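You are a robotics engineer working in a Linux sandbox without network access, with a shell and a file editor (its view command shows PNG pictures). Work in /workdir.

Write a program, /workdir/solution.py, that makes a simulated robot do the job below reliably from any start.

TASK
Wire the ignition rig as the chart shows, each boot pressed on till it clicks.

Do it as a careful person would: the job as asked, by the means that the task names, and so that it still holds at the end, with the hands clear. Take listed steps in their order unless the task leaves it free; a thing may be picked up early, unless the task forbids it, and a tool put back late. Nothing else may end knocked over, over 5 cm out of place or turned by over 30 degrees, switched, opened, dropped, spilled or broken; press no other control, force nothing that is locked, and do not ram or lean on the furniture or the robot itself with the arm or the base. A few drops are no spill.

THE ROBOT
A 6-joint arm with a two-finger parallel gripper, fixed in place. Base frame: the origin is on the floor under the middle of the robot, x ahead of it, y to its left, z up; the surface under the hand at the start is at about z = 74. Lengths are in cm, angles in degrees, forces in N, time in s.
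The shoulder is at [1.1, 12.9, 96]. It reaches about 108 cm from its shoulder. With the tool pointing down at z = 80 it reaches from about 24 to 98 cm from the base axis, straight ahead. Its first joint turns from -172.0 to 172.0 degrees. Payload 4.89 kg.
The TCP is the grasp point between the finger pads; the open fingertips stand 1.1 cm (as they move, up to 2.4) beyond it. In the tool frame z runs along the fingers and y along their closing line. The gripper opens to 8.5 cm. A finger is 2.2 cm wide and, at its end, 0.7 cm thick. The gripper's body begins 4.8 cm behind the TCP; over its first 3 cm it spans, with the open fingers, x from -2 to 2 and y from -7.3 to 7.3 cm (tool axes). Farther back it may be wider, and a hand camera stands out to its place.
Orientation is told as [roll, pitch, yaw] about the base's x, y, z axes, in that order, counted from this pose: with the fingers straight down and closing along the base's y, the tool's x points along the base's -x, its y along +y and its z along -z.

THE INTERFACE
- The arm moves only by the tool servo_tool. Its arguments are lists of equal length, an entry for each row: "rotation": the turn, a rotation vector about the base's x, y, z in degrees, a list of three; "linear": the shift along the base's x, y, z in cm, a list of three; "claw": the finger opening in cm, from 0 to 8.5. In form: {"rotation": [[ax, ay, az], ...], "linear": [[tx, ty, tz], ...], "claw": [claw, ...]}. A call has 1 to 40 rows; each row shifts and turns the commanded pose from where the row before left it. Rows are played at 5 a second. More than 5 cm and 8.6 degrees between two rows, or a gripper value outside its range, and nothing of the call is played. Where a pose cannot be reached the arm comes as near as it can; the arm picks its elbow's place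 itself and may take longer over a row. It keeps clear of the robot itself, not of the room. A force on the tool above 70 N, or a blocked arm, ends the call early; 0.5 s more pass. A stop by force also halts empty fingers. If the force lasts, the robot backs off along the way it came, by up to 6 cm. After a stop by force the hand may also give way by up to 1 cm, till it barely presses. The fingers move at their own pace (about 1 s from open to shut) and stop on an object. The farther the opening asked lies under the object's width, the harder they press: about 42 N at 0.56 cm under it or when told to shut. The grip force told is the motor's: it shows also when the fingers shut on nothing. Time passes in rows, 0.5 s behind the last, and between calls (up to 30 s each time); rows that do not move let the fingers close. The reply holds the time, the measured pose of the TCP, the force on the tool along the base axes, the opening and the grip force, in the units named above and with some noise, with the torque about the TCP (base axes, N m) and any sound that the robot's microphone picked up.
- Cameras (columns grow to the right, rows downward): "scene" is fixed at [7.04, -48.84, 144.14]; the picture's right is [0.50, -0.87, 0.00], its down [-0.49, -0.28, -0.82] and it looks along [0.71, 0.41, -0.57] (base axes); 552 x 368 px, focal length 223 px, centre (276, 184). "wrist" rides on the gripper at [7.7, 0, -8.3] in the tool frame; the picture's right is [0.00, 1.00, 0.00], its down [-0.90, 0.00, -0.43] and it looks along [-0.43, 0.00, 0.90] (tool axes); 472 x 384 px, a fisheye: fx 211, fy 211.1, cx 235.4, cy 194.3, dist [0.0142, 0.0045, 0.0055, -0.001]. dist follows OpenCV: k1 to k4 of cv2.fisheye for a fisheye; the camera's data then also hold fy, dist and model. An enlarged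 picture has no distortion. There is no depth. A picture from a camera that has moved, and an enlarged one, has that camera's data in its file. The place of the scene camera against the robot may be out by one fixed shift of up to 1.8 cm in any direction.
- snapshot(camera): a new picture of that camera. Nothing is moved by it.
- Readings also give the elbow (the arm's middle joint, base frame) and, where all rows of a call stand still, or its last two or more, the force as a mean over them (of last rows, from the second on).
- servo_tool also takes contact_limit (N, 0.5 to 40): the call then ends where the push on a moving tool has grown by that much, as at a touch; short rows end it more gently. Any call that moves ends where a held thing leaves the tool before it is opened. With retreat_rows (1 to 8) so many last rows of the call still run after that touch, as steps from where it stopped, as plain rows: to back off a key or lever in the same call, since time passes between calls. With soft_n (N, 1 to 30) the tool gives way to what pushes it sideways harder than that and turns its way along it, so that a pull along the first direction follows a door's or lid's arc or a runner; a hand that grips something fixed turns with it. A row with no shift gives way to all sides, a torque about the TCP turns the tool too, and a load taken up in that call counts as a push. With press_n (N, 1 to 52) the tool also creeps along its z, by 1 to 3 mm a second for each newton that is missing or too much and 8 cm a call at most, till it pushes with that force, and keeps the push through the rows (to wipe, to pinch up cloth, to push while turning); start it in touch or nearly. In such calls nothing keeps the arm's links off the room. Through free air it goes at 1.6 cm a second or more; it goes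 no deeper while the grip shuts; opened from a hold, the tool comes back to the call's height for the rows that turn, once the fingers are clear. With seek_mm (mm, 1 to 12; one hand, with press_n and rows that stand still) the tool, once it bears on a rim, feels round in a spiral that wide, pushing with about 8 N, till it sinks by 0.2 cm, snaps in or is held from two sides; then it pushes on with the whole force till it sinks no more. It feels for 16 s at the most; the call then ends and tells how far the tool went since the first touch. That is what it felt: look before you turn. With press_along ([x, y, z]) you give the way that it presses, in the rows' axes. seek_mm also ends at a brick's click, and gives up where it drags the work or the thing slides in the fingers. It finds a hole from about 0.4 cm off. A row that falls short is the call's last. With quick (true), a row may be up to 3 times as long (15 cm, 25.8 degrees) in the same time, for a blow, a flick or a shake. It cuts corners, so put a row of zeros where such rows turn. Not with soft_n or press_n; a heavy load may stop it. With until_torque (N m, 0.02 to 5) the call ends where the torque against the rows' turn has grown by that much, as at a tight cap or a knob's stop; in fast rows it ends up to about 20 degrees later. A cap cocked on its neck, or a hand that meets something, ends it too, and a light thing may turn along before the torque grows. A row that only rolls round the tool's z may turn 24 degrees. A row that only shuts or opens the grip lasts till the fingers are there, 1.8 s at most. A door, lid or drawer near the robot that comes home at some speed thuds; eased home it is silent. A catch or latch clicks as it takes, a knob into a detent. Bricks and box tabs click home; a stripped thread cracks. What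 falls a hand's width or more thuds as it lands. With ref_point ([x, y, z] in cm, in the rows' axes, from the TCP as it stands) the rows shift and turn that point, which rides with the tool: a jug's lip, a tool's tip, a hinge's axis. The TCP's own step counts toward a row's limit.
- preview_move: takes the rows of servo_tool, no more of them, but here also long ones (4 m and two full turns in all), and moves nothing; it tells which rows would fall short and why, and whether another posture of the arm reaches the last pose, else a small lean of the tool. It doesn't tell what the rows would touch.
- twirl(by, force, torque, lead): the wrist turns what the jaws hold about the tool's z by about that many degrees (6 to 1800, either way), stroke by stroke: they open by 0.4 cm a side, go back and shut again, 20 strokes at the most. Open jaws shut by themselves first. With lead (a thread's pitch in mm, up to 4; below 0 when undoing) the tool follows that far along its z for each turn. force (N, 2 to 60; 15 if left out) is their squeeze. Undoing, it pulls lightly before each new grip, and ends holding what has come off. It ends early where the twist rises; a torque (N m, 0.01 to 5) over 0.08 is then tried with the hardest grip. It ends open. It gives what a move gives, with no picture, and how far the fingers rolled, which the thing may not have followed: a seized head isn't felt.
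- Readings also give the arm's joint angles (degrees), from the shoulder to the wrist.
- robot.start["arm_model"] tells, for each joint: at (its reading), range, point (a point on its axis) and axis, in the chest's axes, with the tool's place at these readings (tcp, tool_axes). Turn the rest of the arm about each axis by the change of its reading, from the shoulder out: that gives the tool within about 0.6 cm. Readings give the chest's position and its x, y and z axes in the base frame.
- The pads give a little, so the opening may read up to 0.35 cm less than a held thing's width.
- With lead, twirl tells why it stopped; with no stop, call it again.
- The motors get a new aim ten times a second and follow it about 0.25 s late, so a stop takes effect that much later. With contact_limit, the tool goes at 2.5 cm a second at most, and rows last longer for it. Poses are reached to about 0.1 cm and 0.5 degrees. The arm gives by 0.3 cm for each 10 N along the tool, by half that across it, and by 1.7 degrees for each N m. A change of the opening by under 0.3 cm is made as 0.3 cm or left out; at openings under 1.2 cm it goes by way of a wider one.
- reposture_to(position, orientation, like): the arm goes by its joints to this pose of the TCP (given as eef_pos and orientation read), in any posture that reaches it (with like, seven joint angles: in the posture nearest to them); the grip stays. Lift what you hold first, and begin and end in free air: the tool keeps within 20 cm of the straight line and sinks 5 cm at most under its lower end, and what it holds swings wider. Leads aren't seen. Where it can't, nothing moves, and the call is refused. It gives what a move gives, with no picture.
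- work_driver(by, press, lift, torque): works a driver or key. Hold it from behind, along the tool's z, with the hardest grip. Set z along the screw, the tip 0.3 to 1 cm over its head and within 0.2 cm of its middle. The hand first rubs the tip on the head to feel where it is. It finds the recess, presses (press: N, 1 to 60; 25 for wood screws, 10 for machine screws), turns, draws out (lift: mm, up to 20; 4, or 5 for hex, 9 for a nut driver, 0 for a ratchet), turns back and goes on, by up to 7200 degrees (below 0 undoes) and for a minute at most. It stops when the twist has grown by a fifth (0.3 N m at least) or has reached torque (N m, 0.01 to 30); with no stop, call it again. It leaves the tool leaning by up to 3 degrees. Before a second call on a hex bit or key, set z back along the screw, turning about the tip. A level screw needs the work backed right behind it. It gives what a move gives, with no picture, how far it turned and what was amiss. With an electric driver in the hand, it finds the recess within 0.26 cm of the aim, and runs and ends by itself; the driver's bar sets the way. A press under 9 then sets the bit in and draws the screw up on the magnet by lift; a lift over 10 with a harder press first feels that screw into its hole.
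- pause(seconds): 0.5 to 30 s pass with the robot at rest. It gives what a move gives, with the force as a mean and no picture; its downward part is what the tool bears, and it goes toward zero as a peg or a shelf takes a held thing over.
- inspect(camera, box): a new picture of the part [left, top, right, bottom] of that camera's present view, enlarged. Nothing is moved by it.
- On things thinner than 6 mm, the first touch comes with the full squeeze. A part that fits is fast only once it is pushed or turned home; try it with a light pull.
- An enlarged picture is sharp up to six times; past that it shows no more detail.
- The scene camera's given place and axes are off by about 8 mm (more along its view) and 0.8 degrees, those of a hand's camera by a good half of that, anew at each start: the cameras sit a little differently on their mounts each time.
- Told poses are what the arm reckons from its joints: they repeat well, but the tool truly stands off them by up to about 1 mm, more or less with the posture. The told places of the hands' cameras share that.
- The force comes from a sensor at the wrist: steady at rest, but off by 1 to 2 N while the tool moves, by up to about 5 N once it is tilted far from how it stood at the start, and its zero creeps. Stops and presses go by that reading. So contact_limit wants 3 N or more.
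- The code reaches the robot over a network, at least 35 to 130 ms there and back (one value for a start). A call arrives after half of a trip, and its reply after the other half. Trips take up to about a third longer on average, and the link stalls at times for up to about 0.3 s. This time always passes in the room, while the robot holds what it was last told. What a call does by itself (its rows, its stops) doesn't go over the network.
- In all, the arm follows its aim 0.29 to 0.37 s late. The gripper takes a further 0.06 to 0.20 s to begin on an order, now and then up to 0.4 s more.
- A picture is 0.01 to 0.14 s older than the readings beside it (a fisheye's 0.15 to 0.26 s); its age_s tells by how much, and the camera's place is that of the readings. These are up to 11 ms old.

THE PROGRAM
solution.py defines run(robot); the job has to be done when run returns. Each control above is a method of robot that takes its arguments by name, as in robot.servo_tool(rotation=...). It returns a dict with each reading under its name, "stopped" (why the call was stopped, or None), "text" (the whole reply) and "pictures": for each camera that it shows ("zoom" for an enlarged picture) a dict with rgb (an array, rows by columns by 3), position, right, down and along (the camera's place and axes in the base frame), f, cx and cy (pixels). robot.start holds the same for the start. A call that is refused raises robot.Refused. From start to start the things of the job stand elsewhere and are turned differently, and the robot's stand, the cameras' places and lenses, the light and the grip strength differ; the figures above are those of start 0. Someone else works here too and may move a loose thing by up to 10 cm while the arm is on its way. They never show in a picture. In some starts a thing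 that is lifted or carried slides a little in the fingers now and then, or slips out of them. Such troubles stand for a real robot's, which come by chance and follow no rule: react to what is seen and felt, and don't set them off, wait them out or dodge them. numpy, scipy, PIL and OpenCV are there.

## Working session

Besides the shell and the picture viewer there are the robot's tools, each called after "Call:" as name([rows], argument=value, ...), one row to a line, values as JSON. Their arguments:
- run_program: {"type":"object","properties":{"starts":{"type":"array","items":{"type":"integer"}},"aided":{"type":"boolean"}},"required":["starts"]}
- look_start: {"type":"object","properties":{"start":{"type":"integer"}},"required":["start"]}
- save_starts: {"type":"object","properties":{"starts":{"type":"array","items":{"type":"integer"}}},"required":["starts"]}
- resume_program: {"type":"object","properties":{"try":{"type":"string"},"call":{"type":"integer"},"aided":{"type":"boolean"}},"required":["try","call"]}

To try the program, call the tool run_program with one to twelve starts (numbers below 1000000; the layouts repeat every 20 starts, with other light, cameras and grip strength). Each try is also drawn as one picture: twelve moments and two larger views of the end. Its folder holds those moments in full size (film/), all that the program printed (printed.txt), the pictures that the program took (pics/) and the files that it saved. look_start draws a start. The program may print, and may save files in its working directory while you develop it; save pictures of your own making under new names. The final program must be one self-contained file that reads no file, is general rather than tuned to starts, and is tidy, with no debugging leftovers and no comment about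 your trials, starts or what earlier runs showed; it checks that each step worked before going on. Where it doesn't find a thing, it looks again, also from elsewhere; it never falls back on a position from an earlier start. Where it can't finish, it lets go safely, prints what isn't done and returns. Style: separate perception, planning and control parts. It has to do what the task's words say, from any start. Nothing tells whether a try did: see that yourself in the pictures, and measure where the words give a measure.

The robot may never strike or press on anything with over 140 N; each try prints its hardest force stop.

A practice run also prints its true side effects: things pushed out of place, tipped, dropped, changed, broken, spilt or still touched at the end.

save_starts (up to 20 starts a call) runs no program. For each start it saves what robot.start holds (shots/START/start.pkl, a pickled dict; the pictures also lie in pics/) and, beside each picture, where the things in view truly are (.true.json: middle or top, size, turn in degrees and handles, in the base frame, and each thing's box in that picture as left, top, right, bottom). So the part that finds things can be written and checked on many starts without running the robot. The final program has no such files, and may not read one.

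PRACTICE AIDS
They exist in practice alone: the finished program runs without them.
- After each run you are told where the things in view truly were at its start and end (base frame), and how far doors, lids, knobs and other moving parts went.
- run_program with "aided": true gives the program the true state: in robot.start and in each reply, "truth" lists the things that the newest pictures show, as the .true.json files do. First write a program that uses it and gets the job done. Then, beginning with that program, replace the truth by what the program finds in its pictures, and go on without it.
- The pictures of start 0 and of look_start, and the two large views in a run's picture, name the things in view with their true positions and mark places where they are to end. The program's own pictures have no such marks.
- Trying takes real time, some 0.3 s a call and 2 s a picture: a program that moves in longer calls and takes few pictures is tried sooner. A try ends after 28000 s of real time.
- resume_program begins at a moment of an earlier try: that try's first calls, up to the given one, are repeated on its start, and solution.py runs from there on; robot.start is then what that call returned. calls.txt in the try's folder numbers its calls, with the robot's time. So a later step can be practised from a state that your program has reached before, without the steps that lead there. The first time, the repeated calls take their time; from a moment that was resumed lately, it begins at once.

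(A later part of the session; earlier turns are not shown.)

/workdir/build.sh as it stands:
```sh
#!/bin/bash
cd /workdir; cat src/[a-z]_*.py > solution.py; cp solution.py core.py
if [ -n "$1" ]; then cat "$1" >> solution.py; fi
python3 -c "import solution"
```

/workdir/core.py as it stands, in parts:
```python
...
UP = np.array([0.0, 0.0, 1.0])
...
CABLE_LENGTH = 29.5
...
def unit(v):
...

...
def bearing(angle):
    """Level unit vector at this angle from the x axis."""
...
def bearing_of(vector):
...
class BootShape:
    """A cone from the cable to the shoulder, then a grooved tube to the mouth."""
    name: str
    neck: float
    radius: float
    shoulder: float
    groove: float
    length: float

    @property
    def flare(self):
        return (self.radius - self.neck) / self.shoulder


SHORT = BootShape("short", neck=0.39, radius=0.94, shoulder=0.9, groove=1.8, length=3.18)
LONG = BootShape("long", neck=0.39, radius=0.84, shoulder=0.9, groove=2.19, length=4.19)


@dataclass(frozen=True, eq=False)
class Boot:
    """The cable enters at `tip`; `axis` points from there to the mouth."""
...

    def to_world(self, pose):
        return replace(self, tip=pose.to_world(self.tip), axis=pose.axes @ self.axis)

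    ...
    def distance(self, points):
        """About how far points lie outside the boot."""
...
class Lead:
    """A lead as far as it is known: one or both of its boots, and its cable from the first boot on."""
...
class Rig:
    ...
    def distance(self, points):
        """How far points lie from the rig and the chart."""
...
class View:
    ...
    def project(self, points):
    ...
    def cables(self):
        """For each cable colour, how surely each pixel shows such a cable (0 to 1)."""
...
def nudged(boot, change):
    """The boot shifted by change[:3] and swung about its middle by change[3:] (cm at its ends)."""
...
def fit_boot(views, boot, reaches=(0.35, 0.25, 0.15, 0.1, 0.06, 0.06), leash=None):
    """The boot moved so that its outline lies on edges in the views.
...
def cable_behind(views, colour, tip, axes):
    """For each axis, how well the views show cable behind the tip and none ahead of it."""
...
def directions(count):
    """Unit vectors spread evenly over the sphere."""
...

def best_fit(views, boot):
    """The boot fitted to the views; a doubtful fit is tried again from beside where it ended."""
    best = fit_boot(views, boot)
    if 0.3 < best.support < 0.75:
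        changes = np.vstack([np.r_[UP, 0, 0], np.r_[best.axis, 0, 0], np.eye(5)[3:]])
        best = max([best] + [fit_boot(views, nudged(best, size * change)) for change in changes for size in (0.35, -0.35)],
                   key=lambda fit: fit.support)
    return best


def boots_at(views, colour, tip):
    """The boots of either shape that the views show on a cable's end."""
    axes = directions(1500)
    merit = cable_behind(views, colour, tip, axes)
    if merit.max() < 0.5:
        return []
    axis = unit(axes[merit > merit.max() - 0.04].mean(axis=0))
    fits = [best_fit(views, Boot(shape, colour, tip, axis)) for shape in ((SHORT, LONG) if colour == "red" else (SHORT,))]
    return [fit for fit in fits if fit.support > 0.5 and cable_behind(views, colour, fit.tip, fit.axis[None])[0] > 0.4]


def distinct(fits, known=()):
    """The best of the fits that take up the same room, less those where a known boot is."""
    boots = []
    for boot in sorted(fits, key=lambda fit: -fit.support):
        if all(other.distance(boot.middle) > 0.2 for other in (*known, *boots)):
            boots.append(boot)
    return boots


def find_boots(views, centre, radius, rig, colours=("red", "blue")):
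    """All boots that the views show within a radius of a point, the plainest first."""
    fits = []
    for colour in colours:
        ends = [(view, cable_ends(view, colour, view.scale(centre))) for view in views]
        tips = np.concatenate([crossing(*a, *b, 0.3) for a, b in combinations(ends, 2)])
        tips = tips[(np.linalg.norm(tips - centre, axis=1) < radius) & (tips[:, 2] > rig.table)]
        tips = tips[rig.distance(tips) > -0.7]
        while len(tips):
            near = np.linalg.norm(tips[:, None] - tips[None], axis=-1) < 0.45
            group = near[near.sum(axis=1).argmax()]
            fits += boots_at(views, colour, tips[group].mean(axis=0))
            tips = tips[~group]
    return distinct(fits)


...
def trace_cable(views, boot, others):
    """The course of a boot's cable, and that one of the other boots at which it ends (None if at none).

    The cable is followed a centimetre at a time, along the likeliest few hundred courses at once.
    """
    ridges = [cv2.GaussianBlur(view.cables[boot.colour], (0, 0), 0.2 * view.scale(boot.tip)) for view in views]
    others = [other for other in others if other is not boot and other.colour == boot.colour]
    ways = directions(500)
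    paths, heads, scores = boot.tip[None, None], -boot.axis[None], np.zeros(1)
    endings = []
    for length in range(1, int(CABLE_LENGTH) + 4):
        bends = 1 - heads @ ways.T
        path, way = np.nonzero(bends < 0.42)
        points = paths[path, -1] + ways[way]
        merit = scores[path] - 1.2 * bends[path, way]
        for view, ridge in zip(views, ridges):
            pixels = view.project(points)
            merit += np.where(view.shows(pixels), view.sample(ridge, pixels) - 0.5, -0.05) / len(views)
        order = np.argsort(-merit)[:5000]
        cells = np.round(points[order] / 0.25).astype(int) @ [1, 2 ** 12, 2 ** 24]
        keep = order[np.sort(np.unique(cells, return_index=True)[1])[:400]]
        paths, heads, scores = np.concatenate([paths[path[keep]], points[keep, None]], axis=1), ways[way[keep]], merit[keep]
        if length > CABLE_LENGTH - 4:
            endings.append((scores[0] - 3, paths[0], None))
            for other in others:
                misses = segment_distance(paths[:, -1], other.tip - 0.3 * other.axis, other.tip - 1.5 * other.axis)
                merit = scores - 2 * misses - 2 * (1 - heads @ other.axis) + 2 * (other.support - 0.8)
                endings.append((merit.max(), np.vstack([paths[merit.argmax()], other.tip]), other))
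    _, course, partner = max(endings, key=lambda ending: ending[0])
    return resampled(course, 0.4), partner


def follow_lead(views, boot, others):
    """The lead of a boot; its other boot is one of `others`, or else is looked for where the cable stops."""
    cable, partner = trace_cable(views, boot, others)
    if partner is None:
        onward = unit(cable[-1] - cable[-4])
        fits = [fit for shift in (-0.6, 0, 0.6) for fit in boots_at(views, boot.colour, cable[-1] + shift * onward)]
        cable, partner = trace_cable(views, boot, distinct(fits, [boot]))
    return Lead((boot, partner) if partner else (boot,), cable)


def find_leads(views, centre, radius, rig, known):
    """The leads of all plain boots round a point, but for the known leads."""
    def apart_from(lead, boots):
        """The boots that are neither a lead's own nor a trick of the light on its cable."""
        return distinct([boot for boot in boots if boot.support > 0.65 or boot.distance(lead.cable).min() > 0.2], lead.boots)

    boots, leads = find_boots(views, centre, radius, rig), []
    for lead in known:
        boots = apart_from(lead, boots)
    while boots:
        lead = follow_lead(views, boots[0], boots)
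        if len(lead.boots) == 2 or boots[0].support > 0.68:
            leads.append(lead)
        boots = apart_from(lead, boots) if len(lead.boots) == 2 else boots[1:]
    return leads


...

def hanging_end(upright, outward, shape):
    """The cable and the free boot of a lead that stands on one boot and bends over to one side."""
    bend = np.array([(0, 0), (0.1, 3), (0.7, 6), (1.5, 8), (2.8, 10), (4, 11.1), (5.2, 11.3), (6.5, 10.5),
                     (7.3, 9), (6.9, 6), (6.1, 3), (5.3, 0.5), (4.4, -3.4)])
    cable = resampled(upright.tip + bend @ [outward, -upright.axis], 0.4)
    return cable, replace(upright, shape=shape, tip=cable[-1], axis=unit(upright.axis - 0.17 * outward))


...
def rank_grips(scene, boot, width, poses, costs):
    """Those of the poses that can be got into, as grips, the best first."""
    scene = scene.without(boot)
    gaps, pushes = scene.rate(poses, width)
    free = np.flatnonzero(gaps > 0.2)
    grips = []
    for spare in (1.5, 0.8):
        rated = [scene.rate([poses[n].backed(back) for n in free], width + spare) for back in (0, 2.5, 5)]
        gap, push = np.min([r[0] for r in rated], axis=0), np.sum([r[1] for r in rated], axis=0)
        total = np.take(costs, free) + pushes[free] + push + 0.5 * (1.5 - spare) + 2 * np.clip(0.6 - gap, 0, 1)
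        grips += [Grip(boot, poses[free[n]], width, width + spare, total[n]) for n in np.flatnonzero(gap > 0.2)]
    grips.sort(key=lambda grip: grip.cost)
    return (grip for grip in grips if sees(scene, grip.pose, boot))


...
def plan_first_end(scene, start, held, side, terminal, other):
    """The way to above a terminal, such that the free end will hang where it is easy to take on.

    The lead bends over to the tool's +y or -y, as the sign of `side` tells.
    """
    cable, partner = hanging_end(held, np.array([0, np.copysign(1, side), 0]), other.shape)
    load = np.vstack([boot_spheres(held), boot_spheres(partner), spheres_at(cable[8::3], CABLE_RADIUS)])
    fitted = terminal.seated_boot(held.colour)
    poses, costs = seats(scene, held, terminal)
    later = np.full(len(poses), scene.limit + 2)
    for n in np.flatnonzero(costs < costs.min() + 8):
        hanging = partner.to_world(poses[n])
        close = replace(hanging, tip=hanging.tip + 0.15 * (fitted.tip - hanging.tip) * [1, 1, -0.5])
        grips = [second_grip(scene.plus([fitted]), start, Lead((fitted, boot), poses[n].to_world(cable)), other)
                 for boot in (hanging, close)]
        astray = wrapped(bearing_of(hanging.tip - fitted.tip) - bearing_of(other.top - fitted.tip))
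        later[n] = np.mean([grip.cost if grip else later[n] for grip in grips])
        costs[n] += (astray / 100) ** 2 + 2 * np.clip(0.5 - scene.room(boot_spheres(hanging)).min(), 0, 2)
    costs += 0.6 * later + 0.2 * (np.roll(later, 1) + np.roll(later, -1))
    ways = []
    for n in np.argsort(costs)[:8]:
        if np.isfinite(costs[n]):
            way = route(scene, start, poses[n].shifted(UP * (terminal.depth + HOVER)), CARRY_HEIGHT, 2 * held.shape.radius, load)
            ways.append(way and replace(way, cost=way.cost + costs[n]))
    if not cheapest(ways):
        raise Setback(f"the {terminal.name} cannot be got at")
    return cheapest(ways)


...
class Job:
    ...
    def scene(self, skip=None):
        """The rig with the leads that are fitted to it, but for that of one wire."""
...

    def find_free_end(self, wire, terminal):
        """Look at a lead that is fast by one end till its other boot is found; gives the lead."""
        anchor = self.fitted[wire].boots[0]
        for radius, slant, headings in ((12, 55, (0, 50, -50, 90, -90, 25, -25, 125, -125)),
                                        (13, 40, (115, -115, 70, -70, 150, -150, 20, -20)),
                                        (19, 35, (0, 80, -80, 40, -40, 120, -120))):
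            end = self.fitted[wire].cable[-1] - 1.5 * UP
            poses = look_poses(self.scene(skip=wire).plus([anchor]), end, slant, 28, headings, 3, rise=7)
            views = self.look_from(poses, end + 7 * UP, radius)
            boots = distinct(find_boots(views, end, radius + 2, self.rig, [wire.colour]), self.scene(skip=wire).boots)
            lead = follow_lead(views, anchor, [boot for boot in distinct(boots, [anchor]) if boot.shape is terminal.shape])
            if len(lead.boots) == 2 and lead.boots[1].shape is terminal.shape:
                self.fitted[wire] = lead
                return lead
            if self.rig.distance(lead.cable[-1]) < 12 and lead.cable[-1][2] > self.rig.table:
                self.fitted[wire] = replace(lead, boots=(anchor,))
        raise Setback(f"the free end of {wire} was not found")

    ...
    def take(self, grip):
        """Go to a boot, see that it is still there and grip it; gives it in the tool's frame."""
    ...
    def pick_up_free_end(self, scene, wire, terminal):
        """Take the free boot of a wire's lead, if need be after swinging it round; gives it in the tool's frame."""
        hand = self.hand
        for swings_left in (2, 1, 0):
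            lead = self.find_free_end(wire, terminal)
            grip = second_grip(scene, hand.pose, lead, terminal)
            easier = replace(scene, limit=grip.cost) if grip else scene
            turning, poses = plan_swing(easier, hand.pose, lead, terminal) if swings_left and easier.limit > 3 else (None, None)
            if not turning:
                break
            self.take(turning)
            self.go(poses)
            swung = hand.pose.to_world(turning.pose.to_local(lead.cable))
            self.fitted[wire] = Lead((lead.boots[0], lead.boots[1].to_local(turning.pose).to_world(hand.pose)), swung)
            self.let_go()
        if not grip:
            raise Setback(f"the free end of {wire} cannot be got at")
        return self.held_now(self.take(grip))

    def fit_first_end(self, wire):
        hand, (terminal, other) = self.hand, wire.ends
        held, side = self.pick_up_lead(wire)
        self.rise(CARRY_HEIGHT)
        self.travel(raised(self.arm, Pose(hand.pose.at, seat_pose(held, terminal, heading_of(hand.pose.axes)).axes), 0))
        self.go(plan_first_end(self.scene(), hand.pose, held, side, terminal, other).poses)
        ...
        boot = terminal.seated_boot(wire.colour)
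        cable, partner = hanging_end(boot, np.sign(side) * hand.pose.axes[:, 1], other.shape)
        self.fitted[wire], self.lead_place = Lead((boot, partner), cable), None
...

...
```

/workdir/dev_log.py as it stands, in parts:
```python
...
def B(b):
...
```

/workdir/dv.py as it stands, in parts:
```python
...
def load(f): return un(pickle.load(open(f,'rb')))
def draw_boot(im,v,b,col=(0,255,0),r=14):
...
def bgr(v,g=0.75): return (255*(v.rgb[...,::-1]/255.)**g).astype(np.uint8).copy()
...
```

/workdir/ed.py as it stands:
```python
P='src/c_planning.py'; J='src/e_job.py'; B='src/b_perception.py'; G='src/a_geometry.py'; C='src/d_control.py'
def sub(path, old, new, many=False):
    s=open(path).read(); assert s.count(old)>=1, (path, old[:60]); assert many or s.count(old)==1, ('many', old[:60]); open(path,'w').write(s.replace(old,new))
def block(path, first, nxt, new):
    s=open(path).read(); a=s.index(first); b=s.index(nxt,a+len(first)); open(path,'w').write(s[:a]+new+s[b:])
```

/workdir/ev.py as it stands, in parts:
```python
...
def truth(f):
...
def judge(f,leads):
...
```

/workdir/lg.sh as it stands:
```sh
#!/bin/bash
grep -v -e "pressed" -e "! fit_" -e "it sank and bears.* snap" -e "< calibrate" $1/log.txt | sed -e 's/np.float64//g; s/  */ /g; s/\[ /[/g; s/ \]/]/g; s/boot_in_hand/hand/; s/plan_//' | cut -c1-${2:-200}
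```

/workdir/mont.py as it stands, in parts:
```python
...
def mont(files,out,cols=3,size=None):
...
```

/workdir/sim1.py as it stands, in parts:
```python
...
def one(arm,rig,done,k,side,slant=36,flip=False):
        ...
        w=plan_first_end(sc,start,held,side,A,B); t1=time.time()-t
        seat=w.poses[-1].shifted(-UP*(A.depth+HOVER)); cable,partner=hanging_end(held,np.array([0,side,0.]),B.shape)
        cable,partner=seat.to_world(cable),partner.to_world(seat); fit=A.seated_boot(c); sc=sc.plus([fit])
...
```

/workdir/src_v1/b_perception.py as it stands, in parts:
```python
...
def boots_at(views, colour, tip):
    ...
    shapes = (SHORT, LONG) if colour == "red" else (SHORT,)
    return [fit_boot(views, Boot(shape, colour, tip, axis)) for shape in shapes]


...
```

View /workdir/v/a.png

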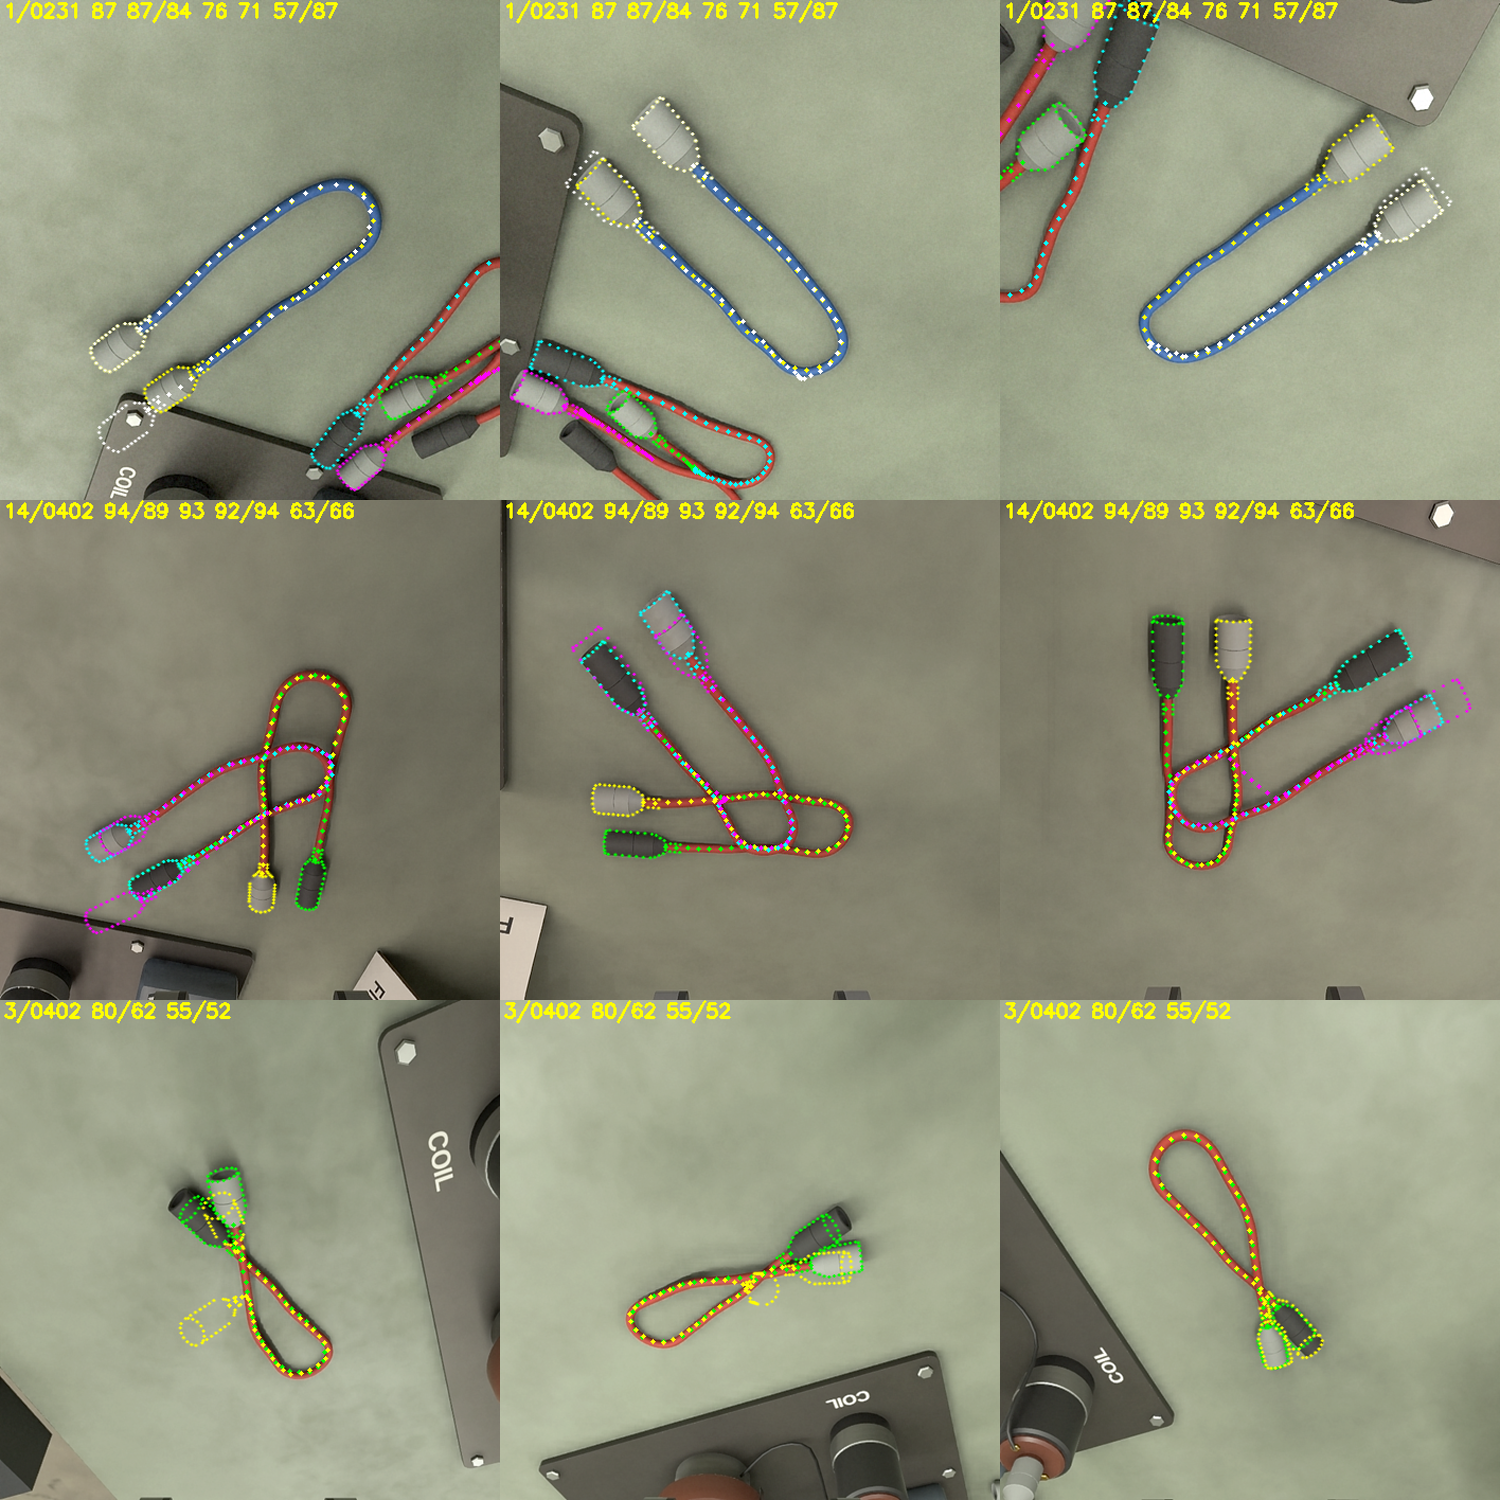

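```bash
cd /workdir && python3 - <<'EOF'
from ed import *
sub(G,'''LONG = BootShape("long", neck=0.39, radius=0.84, shoulder=0.9, groove=2.19, length=4.19)
''','''LONG = BootShape("long", neck=0.39, radius=0.84, shoulder=0.9, groove=2.19, length=4.19)
PARTNERS = {"red": {SHORT: LONG, LONG: SHORT}, "blue": {SHORT: SHORT}}
''')
sub(G,'''    def to_world(self, pose):
        return replace(self, tip''','''    @property
    def partner_shape(self):
        """The shape of the boot on the lead's other end."""
        return PARTNERS[self.colour][self.shape]

    def to_world(self, pose):
        return replace(self, tip''')
sub(B,'''def boots_at(views, colour, tip):
    """The boots of either shape that''','''def boots_at(views, colour, shapes, tip):
    """The boots of these shapes that''')
sub(B,'''for shape in ((SHORT, LONG) if colour == "red" else (SHORT,))]''','''for shape in shapes]''')
block(B,'def distinct(','def find_boots','''def distinct(views, fits, known=()):
    """The best of the fits, less those that better or known boots account for in space or in most views."""
    boots = []
    for boot in sorted(fits, key=lambda fit: -fit.support):
        sights = unit([view.camera.at - boot.middle for view in views])
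        lines = boot.middle + sights[:, None] * np.arange(-9, 9.1, 0.3)[:, None]
        gaps = reduce(np.minimum, (other.distance(lines) for other in (*known, *boots)), np.ones(lines.shape[:2]))
        hidden = np.mean(gaps.min(axis=1) < 0.1) > 0.5 and boot.support < 0.75
        if gaps[0, lines.shape[1] // 2] > 0.2 and not hidden:
            boots.append(boot)
    return boots


''')
sub(B,'boots_at(views, colour, tips[group].mean(axis=0))','boots_at(views, colour, PARTNERS[colour], tips[group].mean(axis=0))')
sub(B,'    return distinct(fits)\n','    return distinct(views, fits)\n')
sub(B,'''others = [other for other in others if other is not boot and other.colour == boot.colour]''','''others = [other for other in others
              if other is not boot and (other.colour, other.shape) == (boot.colour, boot.partner_shape)]''')
sub(B,'''            endings.append((scores[0] - 3, paths[0], None))
''','''            endings.append((scores[0] - 3 - misfit(length), paths[0], None))
''')
sub(B,'''                merit = scores - 2 * misses - 2 * (1 - heads @ other.axis) + 2 * (other.support - 0.8)
''','''                merit = (scores - 2 * misses - 2 * (1 - heads @ other.axis) + 2 * (other.support - 0.8)
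                         - misfit(length + np.linalg.norm(paths[:, -1] - other.tip, axis=1)))
''')
sub(B,'''    ridges = [cv2.GaussianBlur(view.cables[boot.colour]''','''    def misfit(length):
        return 0.7 * np.maximum(0, np.abs(length - CABLE_LENGTH) - 1)

    ridges = [cv2.GaussianBlur(view.cables[boot.colour]''')
sub(B,'''        fits = [fit for shift in (-0.6, 0, 0.6) for fit in boots_at(views, boot.colour, cable[-1] + shift * onward)]
        cable, partner = trace_cable(views, boot, distinct(fits, [boot]))''','''        fits = [fit for shift in (-1.2, -0.6, 0, 0.6)
                for fit in boots_at(views, boot.colour, [boot.partner_shape], cable[-1] + shift * onward)]
        cable, partner = trace_cable(views, boot, [fit for fit in fits if boot.distance(fit.middle) > 0.2])''')
sub(B,'''        return distinct([boot for boot in boots if boot.support > 0.65 or boot.distance(lead.cable).min() > 0.2], lead.boots)''','''        plain = [boot for boot in boots if boot.support > 0.65 or boot.distance(lead.cable).min() > 0.2]
        return distinct(views, plain, lead.boots)''')
sub(B,'if len(lead.boots) == 2 or boots[0].support > 0.68:','if boots[0].support > (0.6 if len(lead.boots) == 2 else 0.68):')
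sub(J,'''            boots = distinct(find_boots(views, end, radius + 2, self.rig, [wire.colour]), self.scene(skip=wire).boots)
            lead = follow_lead(views, anchor, [boot for boot in distinct(boots, [anchor]) if boot.shape is terminal.shape])
            if len(lead.boots) == 2 and lead.boots[1].shape is terminal.shape:''','''            boots = find_boots(views, end, radius + 2, self.rig, [wire.colour])
            lead = follow_lead(views, anchor, distinct(views, boots, (anchor, *self.scene(skip=wire).boots)))
            if len(lead.boots) == 2:''')
sub(J,'def find_free_end(self, wire, terminal):','def find_free_end(self, wire):')
sub(J,'self.find_free_end(wire, terminal)','self.find_free_end(wire)')
sub(P,'''        total = np.take(costs, free) + pushes[free] + push + 0.5 * (1.5 - spare) + 2 * np.clip(0.6 - gap, 0, 1)
''','''        total = (np.take(costs, free) + pushes[free] + push + 0.5 * (1.5 - spare) + 2 * np.clip(0.6 - gap, 0, 1)
                 + 10 * max(0.0, 0.7 - boot.support))
''')
sub(P,'def hanging_end(upright, outward, shape):','def hanging_end(upright, outward):')
sub(P,'replace(upright, shape=shape, tip=cable[-1], axis=unit(upright.axis - 0.17 * outward))','Boot(upright.partner_shape, upright.colour, cable[-1], unit(upright.axis - 0.17 * outward), support=1.0)')
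sub(P,'np.copysign(1, side), 0]), other.shape)','np.copysign(1, side), 0]))')
sub(J,'hand.pose.axes[:, 1], other.shape)','hand.pose.axes[:, 1])')
sub('sim1.py','np.array([0,side,0.]),B.shape)','np.array([0,side,0.]))')
EOF
./build.sh dev_log.py; time OMP_NUM_THREADS=1 python3 ev.py -r runs/026*/find_leads*;  ./lg.sh runs/026_start3 200 | grep -B3 -A1 "cannot" | cut -c1-200
```

```text
1:0260 5/6 {rs83 L29} {rs81 rl75 L30} {bs79 bs77 L31} 25s
1:0289 6/6 {rs90 rl80 L30} {rs83 rl55!z-4 L28} {bs83 bs82 L31} 19s
1:0318 5/6 {rs88 L29} {rs86 rl81 L30} {bs86 bs79 L31} 18s
14:0232 2/3 {bs88 bs85 L31} 3s
3:0375 1/2 {rs79 L30} 6s
3:0402 4/2 {rs80 rl55!z6 L28} {rs62!z1 rl69!z1 L29} 6s
3:0432 4/2 {rs78 rl51!z6 L30} {rs63!z1 rl69!z1 L29} 6s
3:0463 2/2 {rs78 rl61!z2 L30} 6s
48 bad 8
real	3m42.382s
user	7m16.005s
sys	0m0.656s
```

```bash
cd /workdir && grep -n -B3 -A1 "cannot" runs/026_start3/log.txt | cut -c1-230; cat > z1.py <<'EOF'
from ev import *
ims=[]
for f in ('runs/026_start3/find_leads_0375.pkl','runs/026_start3/find_leads_0402.pkl'):
    d=load(f); views=d[0]; T=[(k,c) for n,k,c in truth(f) if np.linalg.norm(c-d[1])<14]; print(T)
    bs=find_boots(views,*d[1:4]); print([(b.shape.name,b.middle,b.axis,round(b.support,2)) for b in bs])
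    c=[c for k,c in T if k=='l'][0]
    b0=[b for b in bs if b.shape is SHORT][0]
    best=max((fit_boot(views,Boot(LONG,'red',c-2.1*bearing(a),bearing(a))) for a in bearing_of(b0.axis)+np.arange(-45,46,9)),key=lambda b:b.support-np.linalg.norm(b.middle-c)); print('true fit',best.middle,best.axis,best.support)
    for v in views:
        im=bgr(v,0.6); draw_boot(im,v,best,r=8); p=v.project(c).astype(int); im=cv2.copyMakeBorder(im,100,100,100,100,0)[p[1]+10:p[1]+190,p[0]+10:p[0]+190]; ims.append(im)
mont(ims,'v/a.png',3,400)
EOF
python3 z1.py
```

```text
121-[580] < find_leads [{<rl [40.19 -7.37 74.82] [-0.29  0.96  0.05] s0.90> <rs [37.97 -7.16 74.99] [-0.08  0.99  0.09] s0.88> L30}]
122-[580] > lay_elsewhere Scene dict
123-[580] > take grip 3.5 op2.1 sl93 P([ 41.4 -11.5  76.7] h-73) <rl [4.29 0.   1.84] [ 1.    0.   -0.05] s0.90>
124:[593] ! fit_first_end a red lead cannot be got at
125-[593] > recover
[('s', array([39.5, -7.1, 75. ])), ('l', array([37.4, -7.7, 75. ]))]
[('short', array([39.53, -7.17, 74.92]), array([ 0.16,  0.99, -0.02]), 0.79), ('short', array([37.24, -8.87, 76.06]), array([-0.47,  0.65,  0.59]), 0.52)]
true fit [37.47 -7.82 74.89] [-0.34  0.93  0.13] 0.9194444444444444
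[('s', array([39.5, -7.1, 75. ])), ('l', array([37.4, -7.7, 75. ]))]
[('short', array([39.51, -7.15, 74.9 ]), array([ 0.16,  0.99, -0.01]), 0.8), ('short', array([37.68, -8.23, 74.79]), array([-0.32,  0.94,  0.14]), 0.62), ('long', array([ 36.74, -11.58,  79.93]), array([-0.41,  0.31,  0.86]), 0.55)]
true fit [37.45 -7.82 74.87] [-0.34  0.93  0.13] 0.9208333333333334
```

View /workdir/v/a.png

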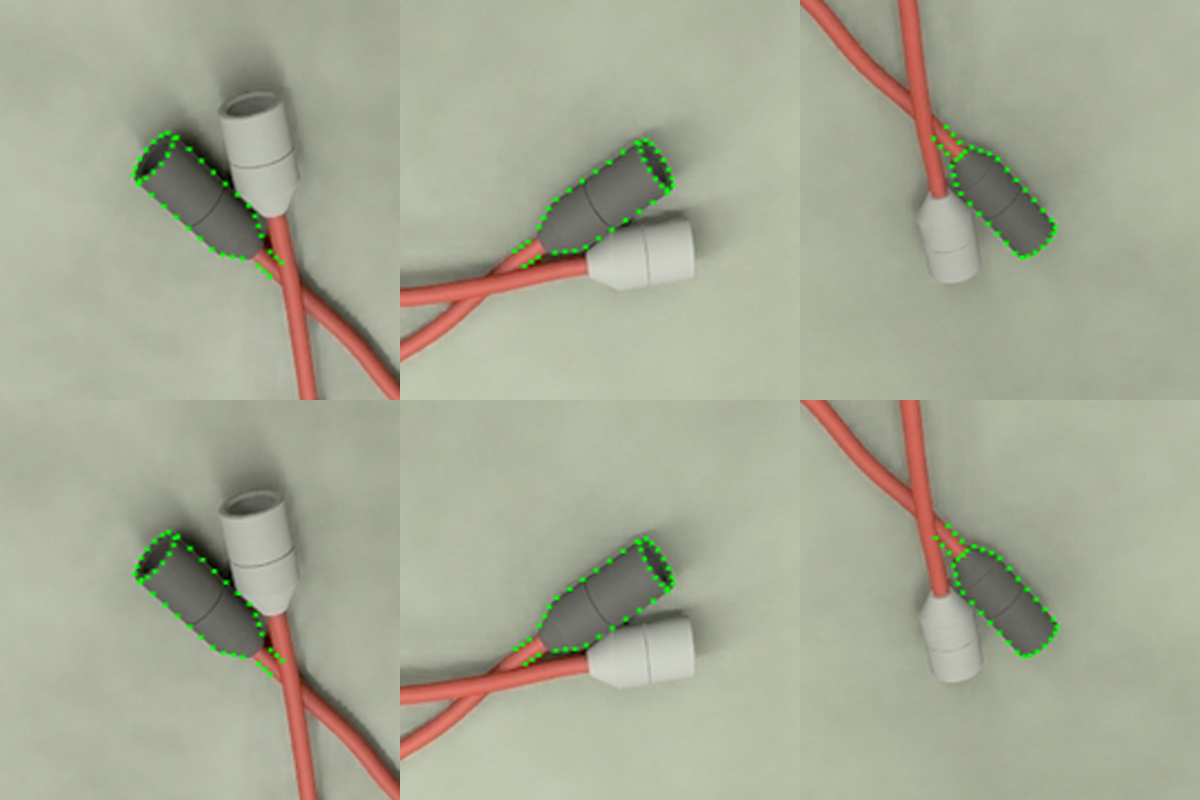

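```bash
cd /workdir && python3 - <<'EOF'
from ed import *
block(B,'def best_fit(','def distinct','''def best_fit(views, boot, shapes):
    """The boot fitted to the views in one of these shapes; a doubtful fit is tried again from beside where it ended."""
    def best_of(starts):
        return max((fit_boot(views, start) for start in starts), key=lambda fit: fit.support)

    best, before = best_of(replace(boot, shape=shape) for shape in shapes), 0.27
    while before + 0.03 < best.support < 0.75:
        changes = np.vstack([np.r_[UP, 0, 0], np.r_[best.axis, 0, 0], np.eye(5)[3:]])
        starts = [nudged(best, size * change) for change in changes for size in (0.35, -0.35)]
        starts += [replace(best, shape=shape, axis=unit(best.axis * [1, 1, steep])) for shape in shapes for steep in (1, 0.1)]
        best, before = max(best, best_of(starts), key=lambda fit: fit.support), best.support
    return best


def boot_at(views, colour, shapes, tip):
    """The boot that the views show on a cable's end; None if there is none of these shapes."""
    axes = directions(1500)
    merit = cable_behind(views, colour, tip, axes)
    if merit.max() < 0.5:
        return None
    fit = best_fit(views, Boot(SHORT, colour, tip, unit(axes[merit > merit.max() - 0.04].mean(axis=0))), shapes)
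    return fit if fit.support > 0.5 and cable_behind(views, colour, fit.tip, fit.axis[None])[0] > 0.4 else None


''')
sub(B,'for boot in sorted(fits, key=lambda fit: -fit.support):','for boot in sorted(filter(None, fits), key=lambda fit: -fit.support):')
sub(B,'fits += boots_at(views, colour, PARTNERS[colour], tips[group].mean(axis=0))','fits.append(boot_at(views, colour, PARTNERS[colour], tips[group].mean(axis=0)))')
block(B,'def follow_lead(','def find_leads','''def follow_lead(views, boot, others):
    """The lead of a boot; its other boot is one of `others`, or else is looked for where the cable stops."""
    cable, partner = trace_cable(views, boot, others)
    if partner is None:
        onward = unit(cable[-1] - cable[-4])
        fits = [boot_at(views, boot.colour, [boot.partner_shape], cable[-1] + shift * onward) for shift in (-1.2, -0.6, 0, 0.6)]
        fits = distinct(views, fits, [boot, *(other for other in others if other.support > 0.7)])
        if fits:
            cable, partner = trace_cable(views, boot, fits)
    return Lead((boot, partner) if partner else (boot,), cable)


''')
EOF
./build.sh dev_log.py; (time OMP_NUM_THREADS=1 python3 ev.py -r runs/026*/find_leads*) 2>&1 | grep -v -e user -e sys -e '^$';  ./lg.sh runs/026_start3 175 | sed -n '/^\[5[0-9][0-9]\]/,$p' | grep -v "< hand" | head -32
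```

```text
1:0260 6/6 {rs83 L29} {rs81 rl75 L30} {bs79 bs77 L31} {rs70!z5 L30} 22s
1:0289 6/6 {rs90 rl80 L30} {rs83 rl55!z-4 L28} {bs83 bs82 L31} 22s
1:0318 5/6 {rs88 L29} {rs86 rl81 L30} {bs86 bs79 L31} 18s
1:0462 6/4 {rs94 rl90 L30} {rl89 rs79 L30} {rs60!z5 rl54!z3 L31} 16s
1:0520 6/4 {rl94 rs92 L30} {rl91 rs83 L30} {rs60!z5 rl57!z3 L31} 12s
14:0232 2/3 {bs88 bs85 L31} 2s
3:0234 6/4 {rs85 rl60 L30} {bs78 bs77 L31} {rs62!z4 rl60 L31} 9s
3:0375 2/2 {rs79 rl64!z2 L29} 5s
8:0216 5/4 {rl92 L29} {bs90 bs81 L30} {rl82!z1 rs68!z1 L30} 16s
48 bad 10
real	4m18.470s
[511] inspect seated 6 ['2:29/22', '2:29/22', '2:31/25']
[511] > fit_first_end plug 4
[520] < find_leads [{<rl [37.46 -7.8 74.88] [-0.35 0.93 0.12] s0.91> <rs [39.56 -7.15 74.92] [0.19 0.98 -0.04] s0.76> L30}]
[520] > lay_elsewhere Scene dict
[520] > take grip 6.3 op2.1 sl71 P([39. -11.6 77.3] h-101) <rs [3.58 0. 3.56] [0.95 0. 0.33] s0.76>
[551] < find_leads [{<rs [39.27 -6.83 75.13] [0.11 0.95 -0.28] s0.90> <rl [40.87 -7.71 74.78] [0.21 0.98 0.05] s0.88> L29}]
[551] > lay_elsewhere Scene dict
[551] > take grip 3.1 op2.1 sl74 P([38.9 -10.4 78.] h-96) <rs [3.64 0. 2.87] [0.96 0. 0.28] s0.90>
[580] < find_leads [{<rl [40.19 -7.37 74.82] [-0.29 0.96 0.05] s0.90> <rs [37.97 -7.16 74.99] [-0.08 0.99 0.09] s0.88> L30}]
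[580] > lay_elsewhere Scene dict
[580] > take grip 3.5 op2.1 sl93 P([41.4 -11.5 76.7] h-73) <rl [4.29 0. 1.84] [1. 0. -0.05] s0.90>
[593] > recover
[607] inspect seated 6 ['2:29/22', '2:29/22', '2:31/25']
[607] > fit_first_end plug 4
[616] < find_leads [{<rs [37.28 -48.16 74.95] [0.22 0.97 0.07] s0.92> <rl [39.24 -48.68 74.87] [-0.02 1. 0.06] s0.81> L30}]
[616] > lay_elsewhere Scene dict
[616] > take grip 3.3 op2.1 sl94 P([36.5 -51.8 76.5] h-103) <rs [3.78 0. 1.54] [1. 0. -0.07] s0.92>
[639] < find_leads [{<rl [43.62 -62.66 74.82] [-0.64 -0.76 0.07] s0.95> <rs [45.88 -65.54 74.96] [-0.71 -0.7 0.09] s0.87> L30}]
[639] > take grip 1.0 op3.2 sl36 P([44.5 -61.6 76.3] h50) <rl [-0.52 0. 1.99] [0.59 0. 0.81] s0.95>
[651] < first_end way 2.1 top 33 to P([69.5 -30.2 88.6] h-120)
[658] < press True
[660] > fit_second_end plug 4
[671] < find_free_end {<rl [68.81 -31.43 83.21] [-0. -0. -1.] s1.00> <rs [66.29 -28.82 80.2] [0.16 -0.15 -0.98] s0.81> L30}
[671] > take grip 1.6 op3.4 sl37 P([65.1 -29.5 81.5] h41) <rs [-0.18 0. 1.88] [0.6 0. 0.8] s0.81>
[680] < second_end way 0.7 top 13 to P([53.3 -26.2 87.3] h15)
[686] < press True
[702] inspect seated 8 ['2:29/22', '2:29/22', '2:31/25', '2:30/22']
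```

```bash
cd /workdir && cat > z2.py <<'EOF'
from ev import *
from scipy.ndimage import uniform_filter1d
def cross(a,b,same):
    za,zb=(uniform_filter1d(c[:,2],7)-74 for c in (a,b))
    D=np.linalg.norm(a[:,None,:2]-b[None,:,:2],axis=-1)
    if same: D[np.tril_indices(len(a),15)]=9
    out=[]
    while D.min()<0.35:
        i,j=np.unravel_index(D.argmin(),D.shape); out.append(f'({a[i,0]:.0f},{a[i,1]:.0f}):{za[i]:.1f}/{zb[j]:.1f}'); D[max(0,i-6):i+7,max(0,j-6):j+7]=9
    return out
for f in sorted(glob.glob('runs/026_start1/find_leads_0[45]*')+glob.glob('runs/026_start14/find_leads_0[34]*')+glob.glob('runs/026_start3/find_leads_0[2-6]*')+glob.glob('runs/026_start8/find_leads_02*')):
    ls=[l for l in load(f)[-1] if len(l.boots)==2 and min(b.support for b in l.boots)>0.6 and 'MIS' not in judge(f,[l])[1]]
    ls.sort(key=lambda l:l.cable.mean(0)[0]); cs=[l.cable if l.boots[0].shape is LONG else l.cable[::-1] for l in ls]
    r=[(i,j,*sorted(cross(cs[i],cs[j],i==j))) for i in range(len(ls)) for j in range(i,len(ls)) if cross(cs[i],cs[j],i==j)]
    if r: print(f[9:16],f[-8:-4],str(r).replace("'",""))
EOF
python3 z2.py; python3 dv.py 3 420 runs/026_start1/find_leads_0433.pkl runs/026_start8/find_leads_0216.pkl
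```

```text
start1/ 0404 [(0, 1, (80,26):0.6/0.5)]
start1/ 0433 [(0, 1, (80,27):0.6/0.3)]
start1/ 0462 [(0, 1, (80,26):0.6/0.3)]
start1/ 0491 [(0, 1, (80,26):0.7/0.5)]
start1/ 0520 [(0, 1, (80,26):0.6/0.3)]
start1/ 0554 [(0, 1, (79,25):0.9/0.3)]
start1/ 0583 [(0, 1, (80,26):0.6/0.3)]
start14 0341 [(0, 1, (74,21):0.9/0.4, (75,16):0.2/0.8, (78,20):0.7/0.5)]
start14 0402 [(0, 1, (67,14):0.8/0.9, (69,16):0.7/0.7, (71,18):0.7/0.6, (74,21):1.0/1.3, (76,17):0.5/0.2, (77,22):1.0/1.2, (78,19):0.4/0.5)]
start14 0431 [(0, 1, (74,21):0.9/0.5, (75,16):0.3/0.9, (78,20):0.7/0.3)]
start14 0489 [(0, 1, (74,21):1.1/0.3, (75,16):0.2/0.9, (78,20):0.8/0.4)]
start3/ 0234 [(0, 1, (45,8):-0.5/0.8, (48,6):-0.4/0.7), (1, 1, (51,5):0.7/1.3)]
start3/ 0315 [(0, 0, (51,5):0.5/1.1)]
start3/ 0344 [(0, 0, (39,-11):0.6/1.1)]
start3/ 0402 [(0, 0, (39,-11):0.4/1.1)]
start3/ 0432 [(0, 0, (39,-11):0.5/1.2)]
start3/ 0463 [(0, 0, (39,-11):0.6/1.2)]
start3/ 0490 [(0, 0, (39,-11):0.4/1.2)]
start3/ 0520 [(0, 0, (39,-11):0.5/1.1)]
start3/ 0551 [(0, 0, (39,-20):0.2/4.1)]
start8/ 0216 [(0, 1, (63,35):0.7/0.2, (65,38):1.0/0.5, (67,29):0.9/0.1, (69,35):0.3/0.8)]
```

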